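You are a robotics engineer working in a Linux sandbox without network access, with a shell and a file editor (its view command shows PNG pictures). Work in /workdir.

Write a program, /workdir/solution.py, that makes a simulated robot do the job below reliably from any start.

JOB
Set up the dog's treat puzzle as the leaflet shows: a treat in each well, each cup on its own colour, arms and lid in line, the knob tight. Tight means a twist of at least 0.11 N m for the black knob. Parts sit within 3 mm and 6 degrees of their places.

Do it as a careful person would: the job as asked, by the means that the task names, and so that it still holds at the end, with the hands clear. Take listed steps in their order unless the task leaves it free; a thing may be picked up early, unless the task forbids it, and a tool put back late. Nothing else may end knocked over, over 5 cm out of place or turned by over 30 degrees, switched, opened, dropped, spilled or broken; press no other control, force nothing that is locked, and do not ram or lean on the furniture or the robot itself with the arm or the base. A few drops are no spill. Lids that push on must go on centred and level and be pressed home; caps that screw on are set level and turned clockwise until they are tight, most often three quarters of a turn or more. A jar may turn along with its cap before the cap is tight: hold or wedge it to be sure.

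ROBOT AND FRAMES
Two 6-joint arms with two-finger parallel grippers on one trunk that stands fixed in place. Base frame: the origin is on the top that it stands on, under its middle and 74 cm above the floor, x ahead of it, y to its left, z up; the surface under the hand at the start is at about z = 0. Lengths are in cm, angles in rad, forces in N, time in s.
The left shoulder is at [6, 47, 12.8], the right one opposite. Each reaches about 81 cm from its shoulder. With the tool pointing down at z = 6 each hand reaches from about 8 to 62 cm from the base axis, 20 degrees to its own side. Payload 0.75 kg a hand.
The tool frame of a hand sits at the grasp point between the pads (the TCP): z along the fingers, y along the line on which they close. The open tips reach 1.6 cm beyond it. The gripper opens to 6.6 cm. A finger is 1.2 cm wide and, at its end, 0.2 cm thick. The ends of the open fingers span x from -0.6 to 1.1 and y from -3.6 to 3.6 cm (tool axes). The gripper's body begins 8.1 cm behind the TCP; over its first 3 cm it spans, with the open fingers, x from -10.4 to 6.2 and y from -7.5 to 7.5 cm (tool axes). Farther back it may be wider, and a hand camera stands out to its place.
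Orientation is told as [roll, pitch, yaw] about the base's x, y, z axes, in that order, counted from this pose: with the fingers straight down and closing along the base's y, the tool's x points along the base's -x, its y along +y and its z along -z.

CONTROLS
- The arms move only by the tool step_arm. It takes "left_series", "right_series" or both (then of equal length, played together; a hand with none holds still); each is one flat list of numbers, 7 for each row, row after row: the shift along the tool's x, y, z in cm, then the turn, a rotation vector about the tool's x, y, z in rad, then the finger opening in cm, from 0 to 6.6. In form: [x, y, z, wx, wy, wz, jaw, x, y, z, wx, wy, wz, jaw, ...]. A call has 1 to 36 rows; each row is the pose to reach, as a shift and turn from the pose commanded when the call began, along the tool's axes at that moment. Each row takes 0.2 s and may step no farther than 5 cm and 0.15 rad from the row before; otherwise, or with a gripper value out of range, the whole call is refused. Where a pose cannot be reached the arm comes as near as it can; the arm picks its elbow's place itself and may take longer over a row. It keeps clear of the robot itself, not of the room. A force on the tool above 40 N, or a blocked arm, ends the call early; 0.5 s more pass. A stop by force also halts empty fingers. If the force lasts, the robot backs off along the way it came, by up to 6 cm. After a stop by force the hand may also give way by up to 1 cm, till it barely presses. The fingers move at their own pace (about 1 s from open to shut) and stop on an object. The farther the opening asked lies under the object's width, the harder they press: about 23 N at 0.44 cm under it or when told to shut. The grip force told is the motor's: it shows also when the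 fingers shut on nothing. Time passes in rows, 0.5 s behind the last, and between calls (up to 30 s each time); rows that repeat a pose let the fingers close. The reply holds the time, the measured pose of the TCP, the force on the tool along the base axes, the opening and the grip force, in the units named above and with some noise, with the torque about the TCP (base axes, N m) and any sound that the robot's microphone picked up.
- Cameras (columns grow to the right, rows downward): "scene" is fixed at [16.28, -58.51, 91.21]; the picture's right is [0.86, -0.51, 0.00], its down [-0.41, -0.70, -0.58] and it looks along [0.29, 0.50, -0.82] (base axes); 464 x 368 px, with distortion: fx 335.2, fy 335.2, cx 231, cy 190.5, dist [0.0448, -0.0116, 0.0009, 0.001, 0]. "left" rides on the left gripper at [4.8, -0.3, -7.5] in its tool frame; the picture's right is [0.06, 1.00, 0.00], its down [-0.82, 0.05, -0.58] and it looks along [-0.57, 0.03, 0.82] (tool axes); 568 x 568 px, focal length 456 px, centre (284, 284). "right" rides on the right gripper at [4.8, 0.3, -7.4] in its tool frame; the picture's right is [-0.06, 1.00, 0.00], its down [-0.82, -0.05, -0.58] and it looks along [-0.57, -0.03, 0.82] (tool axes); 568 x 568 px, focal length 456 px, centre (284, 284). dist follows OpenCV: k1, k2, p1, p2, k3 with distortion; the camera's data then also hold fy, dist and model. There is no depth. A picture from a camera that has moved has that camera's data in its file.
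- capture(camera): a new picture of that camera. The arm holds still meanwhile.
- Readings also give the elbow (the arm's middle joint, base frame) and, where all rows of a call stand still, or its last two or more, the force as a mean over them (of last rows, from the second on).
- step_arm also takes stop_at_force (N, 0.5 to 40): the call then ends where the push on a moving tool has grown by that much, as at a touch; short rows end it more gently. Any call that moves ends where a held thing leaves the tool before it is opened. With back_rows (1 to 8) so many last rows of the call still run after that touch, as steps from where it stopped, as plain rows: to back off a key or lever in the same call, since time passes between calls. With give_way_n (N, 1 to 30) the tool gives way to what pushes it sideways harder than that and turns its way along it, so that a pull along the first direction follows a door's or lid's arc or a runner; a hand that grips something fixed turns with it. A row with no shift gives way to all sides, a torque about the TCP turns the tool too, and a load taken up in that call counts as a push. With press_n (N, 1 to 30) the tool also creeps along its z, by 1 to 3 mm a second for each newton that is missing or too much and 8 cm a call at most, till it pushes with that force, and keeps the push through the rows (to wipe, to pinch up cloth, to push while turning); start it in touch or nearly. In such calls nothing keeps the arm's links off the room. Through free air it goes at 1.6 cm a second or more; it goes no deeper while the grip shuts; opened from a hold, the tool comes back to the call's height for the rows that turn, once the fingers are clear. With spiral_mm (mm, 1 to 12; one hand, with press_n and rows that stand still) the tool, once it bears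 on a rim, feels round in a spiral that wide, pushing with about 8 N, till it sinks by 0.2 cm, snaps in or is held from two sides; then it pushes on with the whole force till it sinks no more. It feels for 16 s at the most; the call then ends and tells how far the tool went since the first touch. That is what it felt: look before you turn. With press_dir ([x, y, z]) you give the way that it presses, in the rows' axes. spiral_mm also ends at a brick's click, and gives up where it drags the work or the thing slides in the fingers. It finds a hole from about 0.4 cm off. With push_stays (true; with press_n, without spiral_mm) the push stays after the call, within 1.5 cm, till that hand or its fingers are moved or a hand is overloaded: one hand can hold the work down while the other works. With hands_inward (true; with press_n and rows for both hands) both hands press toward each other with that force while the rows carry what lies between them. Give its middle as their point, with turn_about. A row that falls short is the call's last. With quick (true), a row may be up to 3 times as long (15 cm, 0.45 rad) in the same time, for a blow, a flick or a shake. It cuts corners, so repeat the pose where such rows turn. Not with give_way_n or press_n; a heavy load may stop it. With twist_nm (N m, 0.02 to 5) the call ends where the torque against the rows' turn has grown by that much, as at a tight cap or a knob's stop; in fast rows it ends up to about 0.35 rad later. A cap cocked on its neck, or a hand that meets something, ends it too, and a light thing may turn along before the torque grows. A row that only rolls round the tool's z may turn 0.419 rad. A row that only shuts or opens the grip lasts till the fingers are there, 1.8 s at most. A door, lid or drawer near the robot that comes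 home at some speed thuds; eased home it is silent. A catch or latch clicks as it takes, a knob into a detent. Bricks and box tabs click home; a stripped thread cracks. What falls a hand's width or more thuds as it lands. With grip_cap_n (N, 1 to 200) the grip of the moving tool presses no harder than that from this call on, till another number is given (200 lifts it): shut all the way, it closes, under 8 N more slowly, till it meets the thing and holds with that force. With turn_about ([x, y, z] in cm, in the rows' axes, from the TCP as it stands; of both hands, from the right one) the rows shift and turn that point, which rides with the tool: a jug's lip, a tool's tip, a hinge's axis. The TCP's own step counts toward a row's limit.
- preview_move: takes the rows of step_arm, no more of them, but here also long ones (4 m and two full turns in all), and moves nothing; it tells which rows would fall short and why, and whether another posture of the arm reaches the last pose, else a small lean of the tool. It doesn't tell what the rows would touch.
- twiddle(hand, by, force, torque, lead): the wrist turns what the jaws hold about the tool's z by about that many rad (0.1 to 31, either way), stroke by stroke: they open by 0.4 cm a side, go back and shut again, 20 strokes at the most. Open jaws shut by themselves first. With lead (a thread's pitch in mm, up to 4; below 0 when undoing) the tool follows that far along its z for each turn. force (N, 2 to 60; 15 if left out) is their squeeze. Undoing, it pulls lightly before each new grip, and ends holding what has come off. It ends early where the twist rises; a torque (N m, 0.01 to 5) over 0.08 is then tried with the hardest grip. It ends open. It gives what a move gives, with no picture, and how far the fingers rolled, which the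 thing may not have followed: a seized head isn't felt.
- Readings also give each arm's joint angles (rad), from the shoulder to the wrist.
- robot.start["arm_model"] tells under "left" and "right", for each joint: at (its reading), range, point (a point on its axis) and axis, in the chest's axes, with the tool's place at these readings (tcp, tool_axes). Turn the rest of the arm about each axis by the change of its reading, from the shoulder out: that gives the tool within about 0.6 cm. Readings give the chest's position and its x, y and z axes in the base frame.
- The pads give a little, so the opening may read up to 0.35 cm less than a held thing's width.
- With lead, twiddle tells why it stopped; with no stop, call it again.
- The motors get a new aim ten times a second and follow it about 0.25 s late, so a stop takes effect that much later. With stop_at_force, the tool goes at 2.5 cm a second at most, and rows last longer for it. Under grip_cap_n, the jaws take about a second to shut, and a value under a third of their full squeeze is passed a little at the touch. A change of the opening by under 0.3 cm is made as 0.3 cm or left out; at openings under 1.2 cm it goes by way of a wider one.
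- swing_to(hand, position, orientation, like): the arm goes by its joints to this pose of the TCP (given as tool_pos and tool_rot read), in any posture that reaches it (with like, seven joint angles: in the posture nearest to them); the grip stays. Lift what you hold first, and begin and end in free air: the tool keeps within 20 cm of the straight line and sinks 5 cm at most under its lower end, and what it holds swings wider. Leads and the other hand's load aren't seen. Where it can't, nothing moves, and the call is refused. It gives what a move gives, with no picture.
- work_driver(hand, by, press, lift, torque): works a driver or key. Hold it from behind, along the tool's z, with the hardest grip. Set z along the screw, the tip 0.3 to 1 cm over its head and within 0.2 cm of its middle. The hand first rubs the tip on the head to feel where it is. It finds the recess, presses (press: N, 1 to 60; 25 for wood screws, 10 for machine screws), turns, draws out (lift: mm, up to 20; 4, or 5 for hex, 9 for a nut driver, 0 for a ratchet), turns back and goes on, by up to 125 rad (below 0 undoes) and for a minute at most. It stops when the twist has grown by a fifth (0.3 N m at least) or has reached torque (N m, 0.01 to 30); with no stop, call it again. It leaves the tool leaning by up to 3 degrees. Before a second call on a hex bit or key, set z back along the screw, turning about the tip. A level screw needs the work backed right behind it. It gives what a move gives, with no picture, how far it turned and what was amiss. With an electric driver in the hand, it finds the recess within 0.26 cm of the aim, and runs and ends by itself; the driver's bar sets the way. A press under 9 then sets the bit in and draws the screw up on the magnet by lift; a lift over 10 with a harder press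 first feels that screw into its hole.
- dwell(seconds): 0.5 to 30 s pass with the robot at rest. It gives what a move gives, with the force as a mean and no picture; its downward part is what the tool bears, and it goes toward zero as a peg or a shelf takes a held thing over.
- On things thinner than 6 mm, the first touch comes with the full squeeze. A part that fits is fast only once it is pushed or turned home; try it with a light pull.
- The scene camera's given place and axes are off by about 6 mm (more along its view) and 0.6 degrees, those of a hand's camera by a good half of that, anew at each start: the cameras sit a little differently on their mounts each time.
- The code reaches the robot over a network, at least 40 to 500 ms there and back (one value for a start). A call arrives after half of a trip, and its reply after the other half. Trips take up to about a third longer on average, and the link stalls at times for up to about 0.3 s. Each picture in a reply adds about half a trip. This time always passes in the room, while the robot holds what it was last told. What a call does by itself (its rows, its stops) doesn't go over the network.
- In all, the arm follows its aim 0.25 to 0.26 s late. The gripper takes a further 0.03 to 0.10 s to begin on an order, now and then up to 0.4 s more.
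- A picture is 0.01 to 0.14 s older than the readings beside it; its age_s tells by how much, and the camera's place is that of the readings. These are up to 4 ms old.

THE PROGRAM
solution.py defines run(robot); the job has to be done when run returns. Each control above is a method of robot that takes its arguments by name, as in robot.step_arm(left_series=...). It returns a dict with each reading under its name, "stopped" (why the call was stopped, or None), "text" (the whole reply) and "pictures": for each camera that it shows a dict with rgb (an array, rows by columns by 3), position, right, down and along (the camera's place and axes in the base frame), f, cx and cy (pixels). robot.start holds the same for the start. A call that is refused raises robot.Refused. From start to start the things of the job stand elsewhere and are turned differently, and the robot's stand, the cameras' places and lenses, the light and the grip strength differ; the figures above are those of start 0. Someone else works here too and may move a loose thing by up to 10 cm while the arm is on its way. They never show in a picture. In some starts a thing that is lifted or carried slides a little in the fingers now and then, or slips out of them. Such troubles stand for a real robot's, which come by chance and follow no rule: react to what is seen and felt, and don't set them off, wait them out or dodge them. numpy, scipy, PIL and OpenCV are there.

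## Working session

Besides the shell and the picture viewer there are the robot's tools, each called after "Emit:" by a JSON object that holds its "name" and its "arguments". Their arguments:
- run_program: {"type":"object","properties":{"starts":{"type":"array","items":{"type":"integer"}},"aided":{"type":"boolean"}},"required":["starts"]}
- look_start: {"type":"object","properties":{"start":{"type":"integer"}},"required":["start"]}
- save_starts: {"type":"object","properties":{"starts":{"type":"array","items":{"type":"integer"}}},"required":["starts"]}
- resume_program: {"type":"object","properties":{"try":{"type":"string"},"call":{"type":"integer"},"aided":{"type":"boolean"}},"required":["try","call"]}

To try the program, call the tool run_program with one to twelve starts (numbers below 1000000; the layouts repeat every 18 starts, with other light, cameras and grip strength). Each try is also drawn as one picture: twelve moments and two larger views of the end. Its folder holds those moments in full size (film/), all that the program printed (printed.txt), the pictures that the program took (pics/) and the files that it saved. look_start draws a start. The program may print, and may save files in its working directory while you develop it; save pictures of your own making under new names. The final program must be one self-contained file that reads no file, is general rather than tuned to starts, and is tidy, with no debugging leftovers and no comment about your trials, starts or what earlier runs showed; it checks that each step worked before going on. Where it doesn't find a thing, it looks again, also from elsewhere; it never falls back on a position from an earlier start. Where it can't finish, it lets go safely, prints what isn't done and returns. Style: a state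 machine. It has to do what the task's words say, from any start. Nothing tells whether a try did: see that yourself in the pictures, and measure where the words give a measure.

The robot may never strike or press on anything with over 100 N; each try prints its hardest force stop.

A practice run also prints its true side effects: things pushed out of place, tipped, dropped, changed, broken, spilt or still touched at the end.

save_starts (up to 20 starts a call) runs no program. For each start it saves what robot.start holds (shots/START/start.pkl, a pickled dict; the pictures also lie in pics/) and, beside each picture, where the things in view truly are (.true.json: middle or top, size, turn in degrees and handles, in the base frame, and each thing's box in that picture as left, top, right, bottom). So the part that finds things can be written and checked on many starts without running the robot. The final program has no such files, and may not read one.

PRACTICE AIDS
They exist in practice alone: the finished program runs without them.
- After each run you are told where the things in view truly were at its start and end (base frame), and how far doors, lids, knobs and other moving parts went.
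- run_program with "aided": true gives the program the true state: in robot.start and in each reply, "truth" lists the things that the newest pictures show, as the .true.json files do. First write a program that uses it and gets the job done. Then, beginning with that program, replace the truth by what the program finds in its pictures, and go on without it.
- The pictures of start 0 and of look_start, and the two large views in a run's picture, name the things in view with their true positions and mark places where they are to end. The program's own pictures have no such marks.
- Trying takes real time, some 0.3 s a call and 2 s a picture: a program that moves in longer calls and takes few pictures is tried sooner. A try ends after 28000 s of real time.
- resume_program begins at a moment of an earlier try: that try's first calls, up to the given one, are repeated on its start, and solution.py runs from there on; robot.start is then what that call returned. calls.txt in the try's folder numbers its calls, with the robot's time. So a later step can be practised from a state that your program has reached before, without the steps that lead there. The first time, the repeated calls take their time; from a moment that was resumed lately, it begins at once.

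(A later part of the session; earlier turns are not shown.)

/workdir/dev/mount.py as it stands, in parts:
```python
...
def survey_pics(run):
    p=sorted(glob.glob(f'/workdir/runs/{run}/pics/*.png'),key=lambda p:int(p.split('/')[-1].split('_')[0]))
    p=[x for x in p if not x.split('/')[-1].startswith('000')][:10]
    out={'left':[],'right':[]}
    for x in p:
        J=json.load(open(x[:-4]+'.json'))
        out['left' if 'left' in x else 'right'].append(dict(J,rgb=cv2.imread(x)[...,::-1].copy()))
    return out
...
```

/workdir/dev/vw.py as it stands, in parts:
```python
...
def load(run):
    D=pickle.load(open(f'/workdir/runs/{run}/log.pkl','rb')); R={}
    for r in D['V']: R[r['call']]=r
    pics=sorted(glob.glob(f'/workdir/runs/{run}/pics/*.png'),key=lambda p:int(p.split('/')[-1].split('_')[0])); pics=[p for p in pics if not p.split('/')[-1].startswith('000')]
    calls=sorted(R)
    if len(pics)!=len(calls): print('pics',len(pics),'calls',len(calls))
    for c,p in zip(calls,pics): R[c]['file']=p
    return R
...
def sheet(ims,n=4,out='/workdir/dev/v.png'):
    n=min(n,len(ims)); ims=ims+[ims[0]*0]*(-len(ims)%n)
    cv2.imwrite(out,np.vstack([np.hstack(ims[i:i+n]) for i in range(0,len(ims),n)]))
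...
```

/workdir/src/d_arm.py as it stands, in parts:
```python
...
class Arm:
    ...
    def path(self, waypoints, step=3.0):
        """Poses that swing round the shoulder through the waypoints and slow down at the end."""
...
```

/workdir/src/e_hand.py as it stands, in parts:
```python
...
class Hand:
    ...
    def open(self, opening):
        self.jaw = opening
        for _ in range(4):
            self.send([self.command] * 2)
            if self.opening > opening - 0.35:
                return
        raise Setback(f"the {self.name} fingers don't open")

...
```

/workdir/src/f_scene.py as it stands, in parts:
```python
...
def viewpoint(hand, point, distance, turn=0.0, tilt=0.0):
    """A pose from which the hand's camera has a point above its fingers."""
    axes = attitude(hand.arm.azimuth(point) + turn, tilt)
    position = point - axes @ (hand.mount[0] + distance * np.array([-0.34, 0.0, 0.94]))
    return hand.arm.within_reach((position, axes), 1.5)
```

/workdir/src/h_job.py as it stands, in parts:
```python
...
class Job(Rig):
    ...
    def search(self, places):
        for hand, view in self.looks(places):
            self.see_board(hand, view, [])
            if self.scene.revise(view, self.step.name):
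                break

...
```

View /workdir/dev/scene055.png

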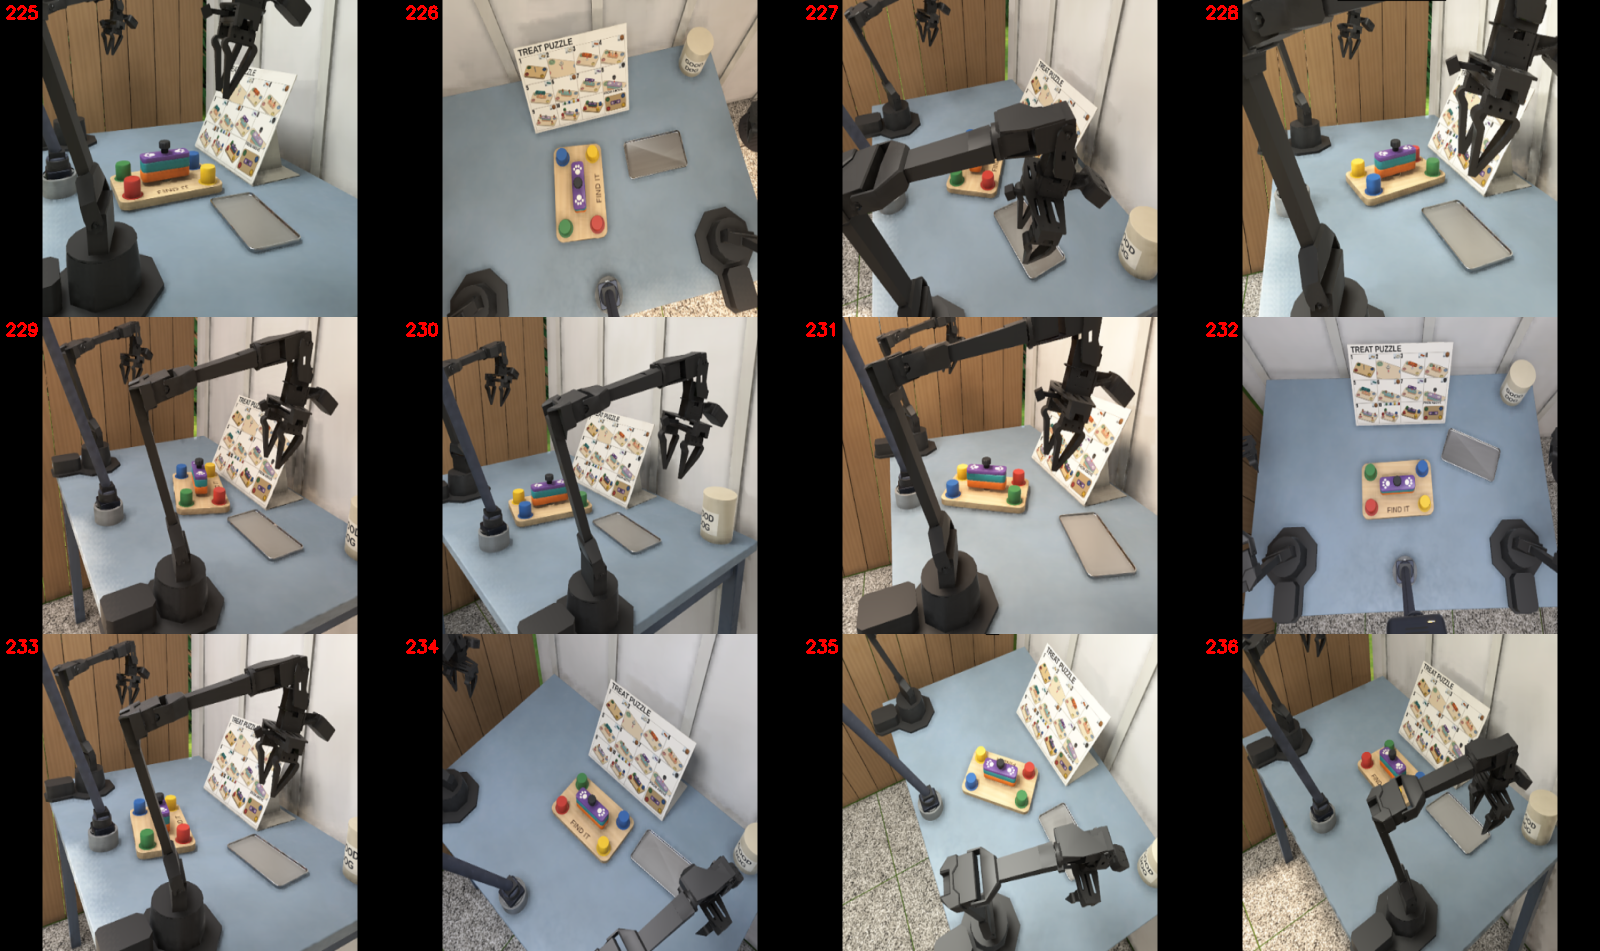

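```bash
cd /workdir && cat > dev/wells055.py <<'EOF'
import glob,cv2,numpy as np,os,json,re
src=open('dev/endchk.py').read()
D=eval(re.search(r'D=(\{.*?\n\})',src,flags=re.S).group(1))
wells=[('o',-4.8,0,5.2),('o',4.8,0,5.2),('t',-4.8,0,7.5),('t',4.8,0,7.5),('c',-11.5,-6.2,3.9),('c',11.5,-6.2,3.9),('c',11.5,6.2,3.9),('c',-11.5,6.2,3.9)]
rows=[]
for k,(b,_,_) in D.items():
    d=f'runs/055_start{k}'
    pics=[(p,json.load(open(p[:-3]+'json'))) for p in sorted(glob.glob(d+'/pics/*.png')) if 'scene' not in p and os.path.exists(p[:-3]+'json')]
    a=np.radians(b[2]);R=np.array([[np.cos(a),-np.sin(a)],[np.sin(a),np.cos(a)]])
    ims={}
    row=[]
    for kind,x,y,z in wells:
        P=np.r_[np.array(b[:2])+R@[x,y],z]
        tile=np.zeros((150,150,3),np.uint8)
        for p,c in reversed(pics):
            q=np.array([c['right'],c['down'],c['along']])@(P-c['position'])
            if not 6<q[2]<26: continue
            u=q[:2]/q[2]*c['f']+[c['cx'],c['cy']]
            if (u<20).any() or (u>548).any(): continue
            if p not in ims: ims[p]=cv2.imread(p)
            im=ims[p];s=c['f']/q[2]
            h,sa,v=cv2.split(cv2.cvtColor(cv2.GaussianBlur(im,(0,0),1.2).astype(np.float32),cv2.COLOR_BGR2HSV))
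            m=np.uint8((h>12)&(h<36)&(sa>0.36)&(sa<0.74)&(v>60))
            m=cv2.morphologyEx(m,cv2.MORPH_OPEN,cv2.getStructuringElement(cv2.MORPH_ELLIPSE,(int(s*0.8)|1,)*2))
            n,lab,st,ce=cv2.connectedComponentsWithStats(m)
            hit=None
            for i in range(1,n):
                ar=st[i,4]/s/s
                if 2.4<ar<9 and np.linalg.norm(ce[i]-u)<3*s and max(st[i,2:4])<3.9*s:
                    ring=(ce[i]+2.15*s*np.c_[np.cos(np.arange(24)/3.82),np.sin(np.arange(24)/3.82)]).clip(0,567).astype(int)
                    hh,ss=h[ring[:,1],ring[:,0]],sa[ring[:,1],ring[:,0]]
                    ok={'o':np.mean((hh>10)&(hh<42)&(ss>0.5))>0.35,'t':np.mean((hh>160)&(hh<195)&(ss>0.3))>0.35,'c':True}[kind]
                    if ok: hit=ce[i]
            if hit is not None:
                tile=cv2.resize(cv2.getRectSubPix(im,(int(6.5*s),)*2,tuple(map(float,hit))),(150,150),interpolation=cv2.INTER_AREA)
                cv2.putText(tile,os.path.basename(p)[:5],(2,146),0,0.4,(255,255,255),1)
                break
        cv2.putText(tile,f'{k}{kind}',(2,12),0,0.45,(255,0,255),1)
        row.append(tile)
    rows.append(np.vstack(row))
cv2.imwrite('dev/wells055.png',np.hstack(rows))
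EOF
python3 dev/wells055.py
```

```text
(no output)
```

View /workdir/dev/wells055.png

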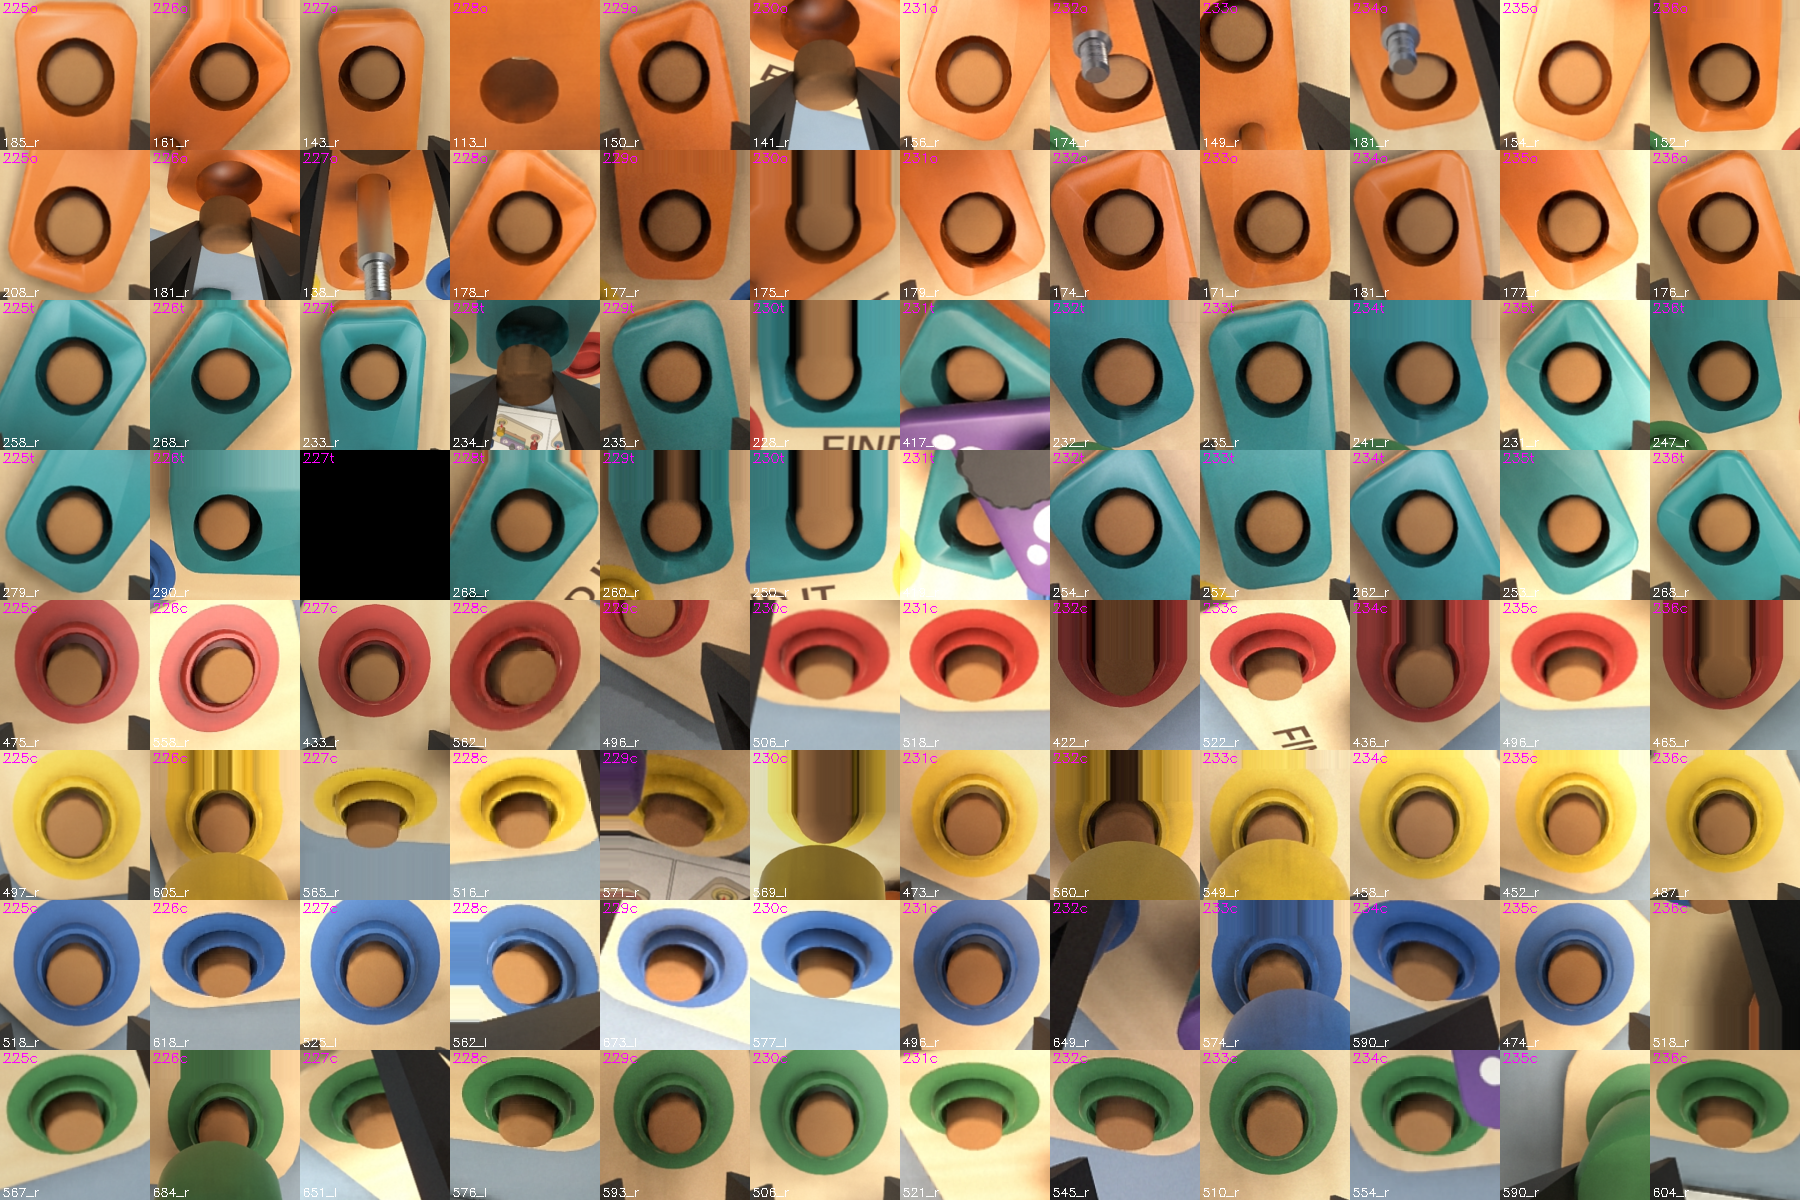

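```bash
cd /workdir && cat > dev/sheet055.py <<'EOF'
import glob,cv2,numpy as np,os,sys
rows=[]
N=int(sys.argv[1]);W=int(sys.argv[2])
for a in sys.argv[3:]:
    k,lo=a.split(':')
    ps=[p for p in sorted(glob.glob(f'runs/055_start{k}/pics/*.png')) if 'scene' not in p and int(os.path.basename(p)[:3])>=int(lo)][:N]
    row=[]
    for p in ps:
        t=cv2.resize(cv2.imread(p)[:400],(W,W*400//568),interpolation=cv2.INTER_AREA)
        cv2.putText(t,k+' '+os.path.basename(p)[:5],(2,12),0,0.45,(255,0,255),1)
        row.append(t)
    rows.append(np.hstack(row))
cv2.imwrite('dev/sheet.png',np.vstack(rows))
EOF
python3 dev/sheet055.py 9 210 228:146 228:234 230:141 226:181 227:155 227:243 232:450 236:495 235:480
```

```text
(no output)
```

View /workdir/dev/sheet.png

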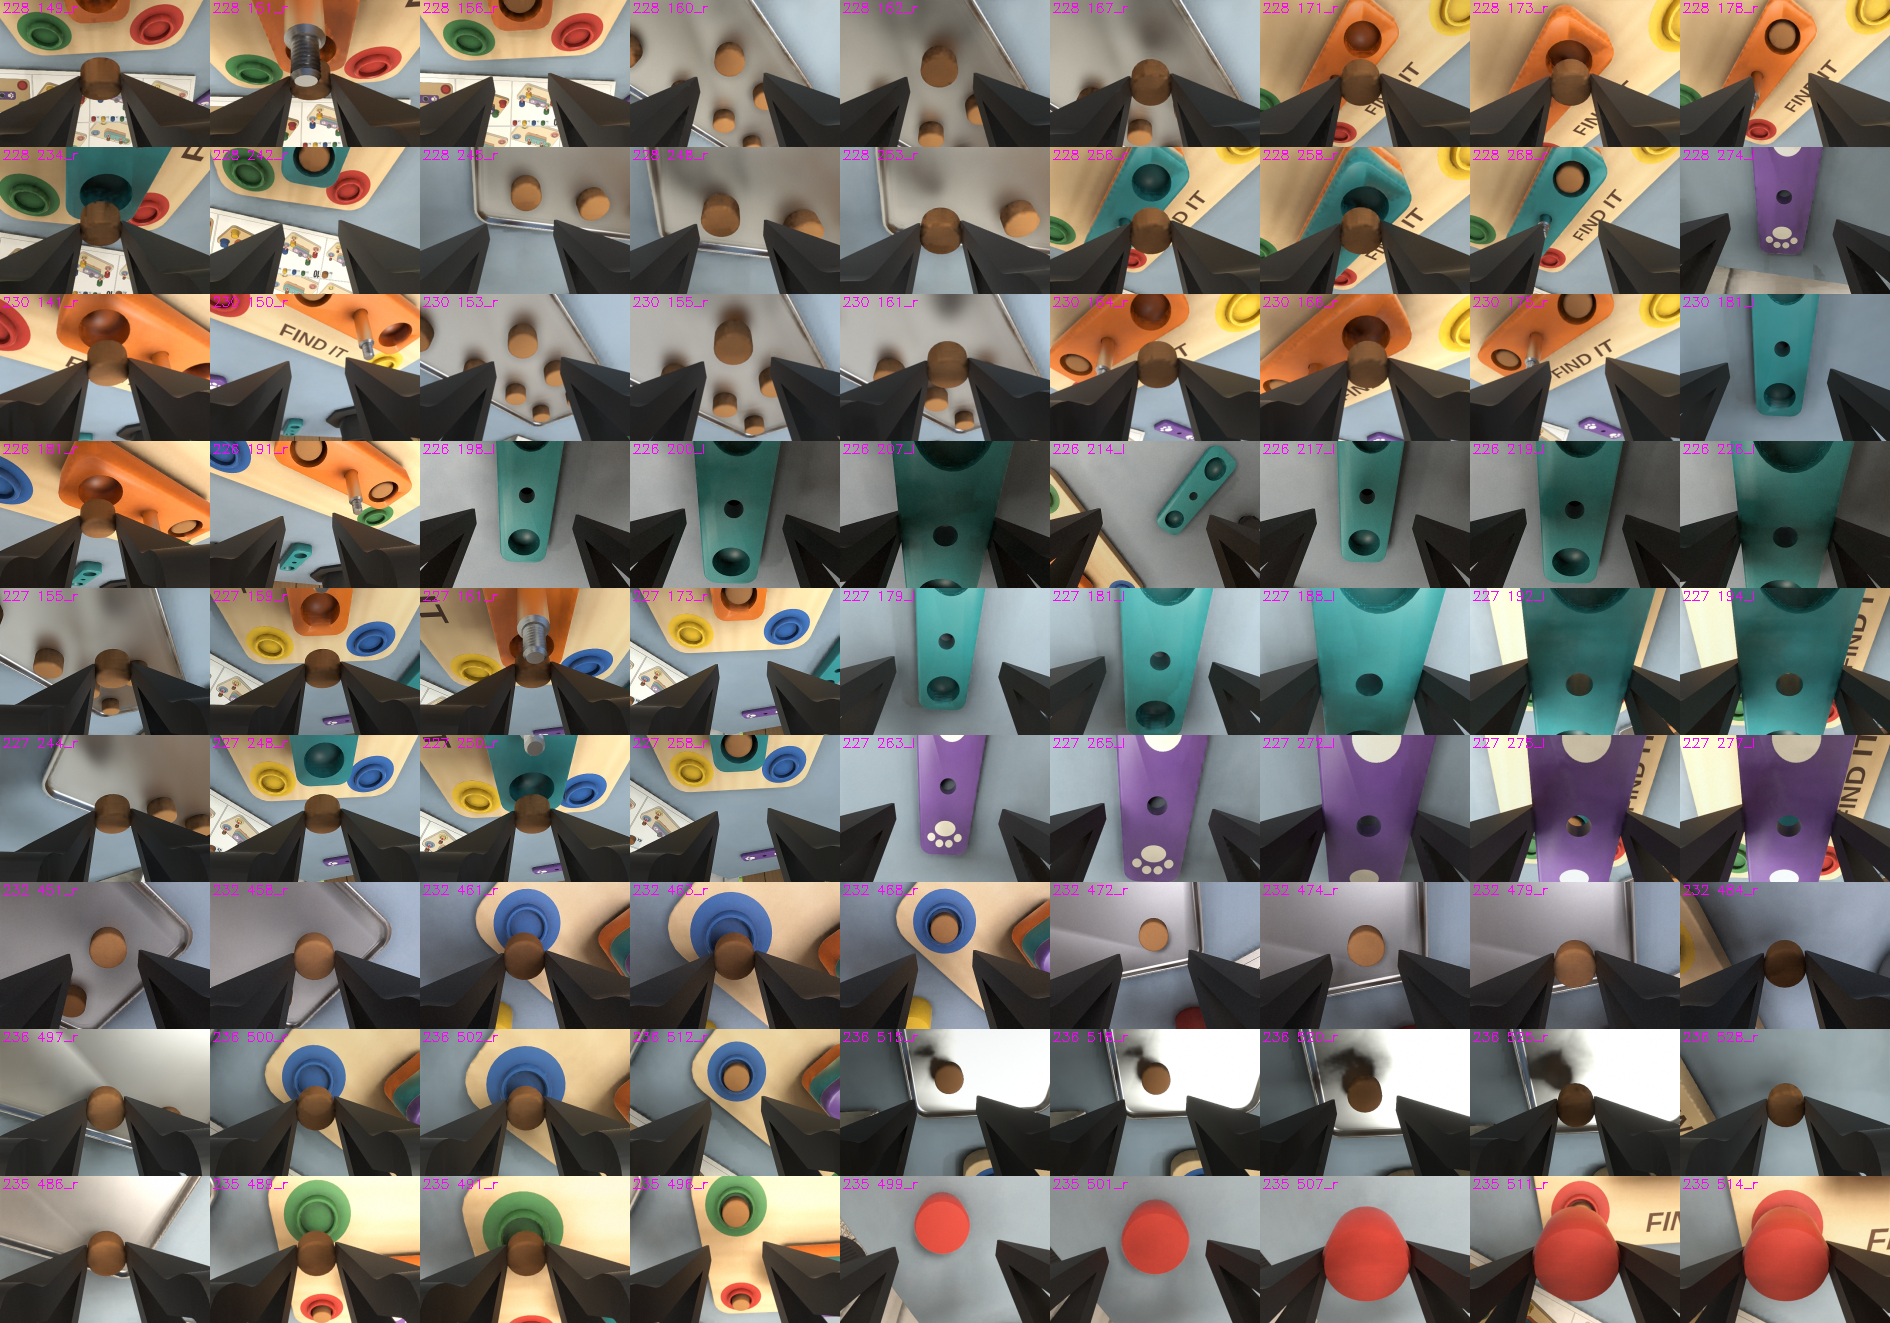

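```bash
cd /workdir && python3 - <<'EOF'
import glob,cv2,numpy as np,os
def sheet(k,lo,hi,out,W=135,N=14):
    ps=[p for p in sorted(glob.glob(f'runs/055_start{k}/pics/*.png')) if 'scene' not in p and lo<=int(os.path.basename(p)[:3])<=hi]
    ts=[]
    for p in ps:
        t=cv2.resize(cv2.imread(p)[:400],(W,W*400//568),interpolation=cv2.INTER_AREA)
        cv2.putText(t,str(k)+' '+os.path.basename(p)[:5],(2,10),0,0.35,(255,0,255),1);ts.append(t)
    ts+= [np.zeros_like(ts[0])]*(-len(ts)%N)
    return np.vstack([np.hstack(ts[i:i+N]) for i in range(0,len(ts),N)])
cv2.imwrite('dev/sheet.png',np.vstack([sheet(226,60,345,0),sheet(227,400,570,0),sheet(236,125,275,0),sheet(236,440,540,0)]))
EOF
```

```text
(no output)
```

View /workdir/dev/sheet.png

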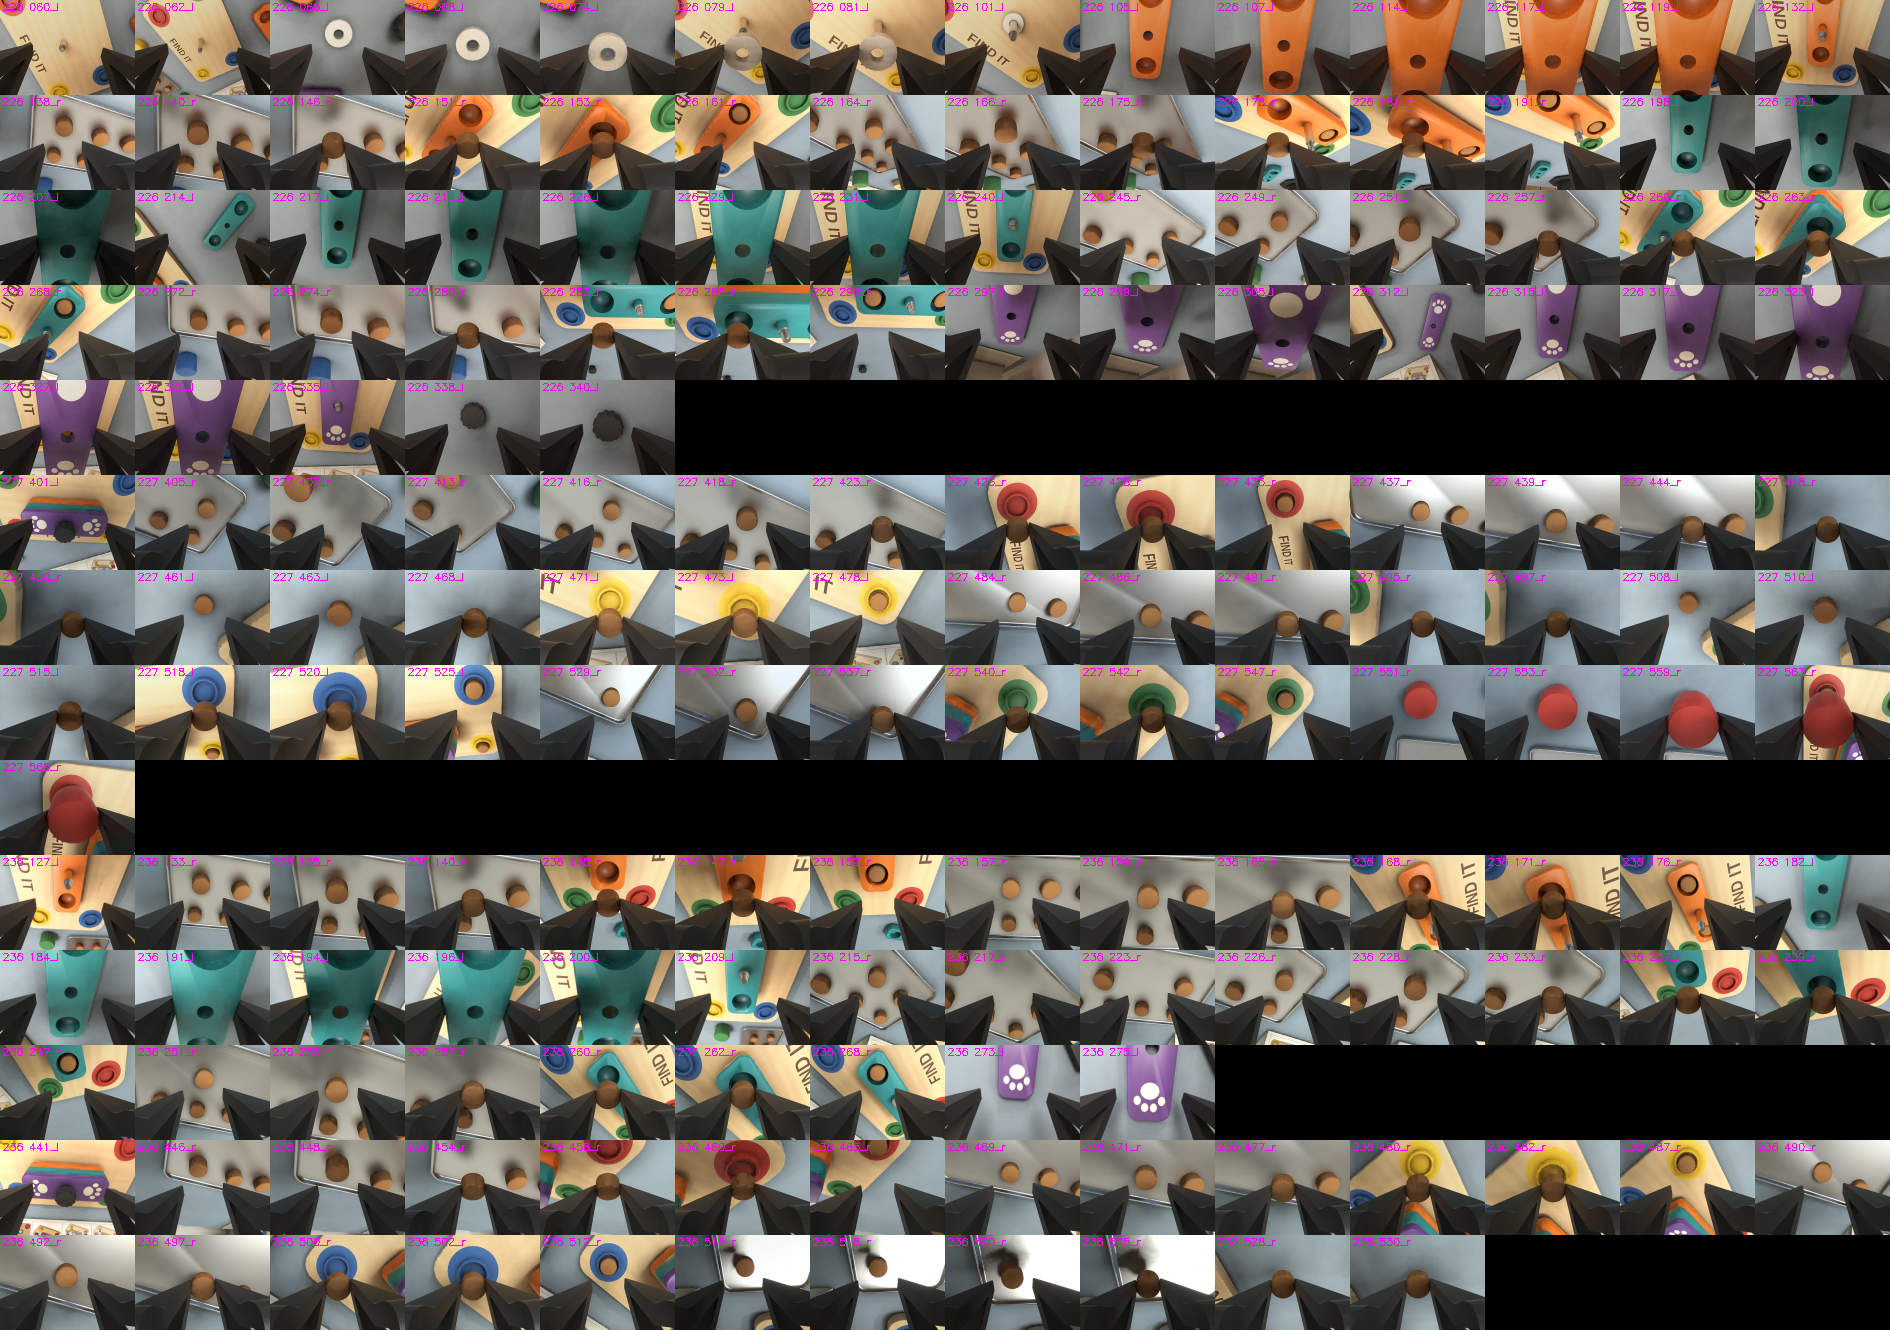

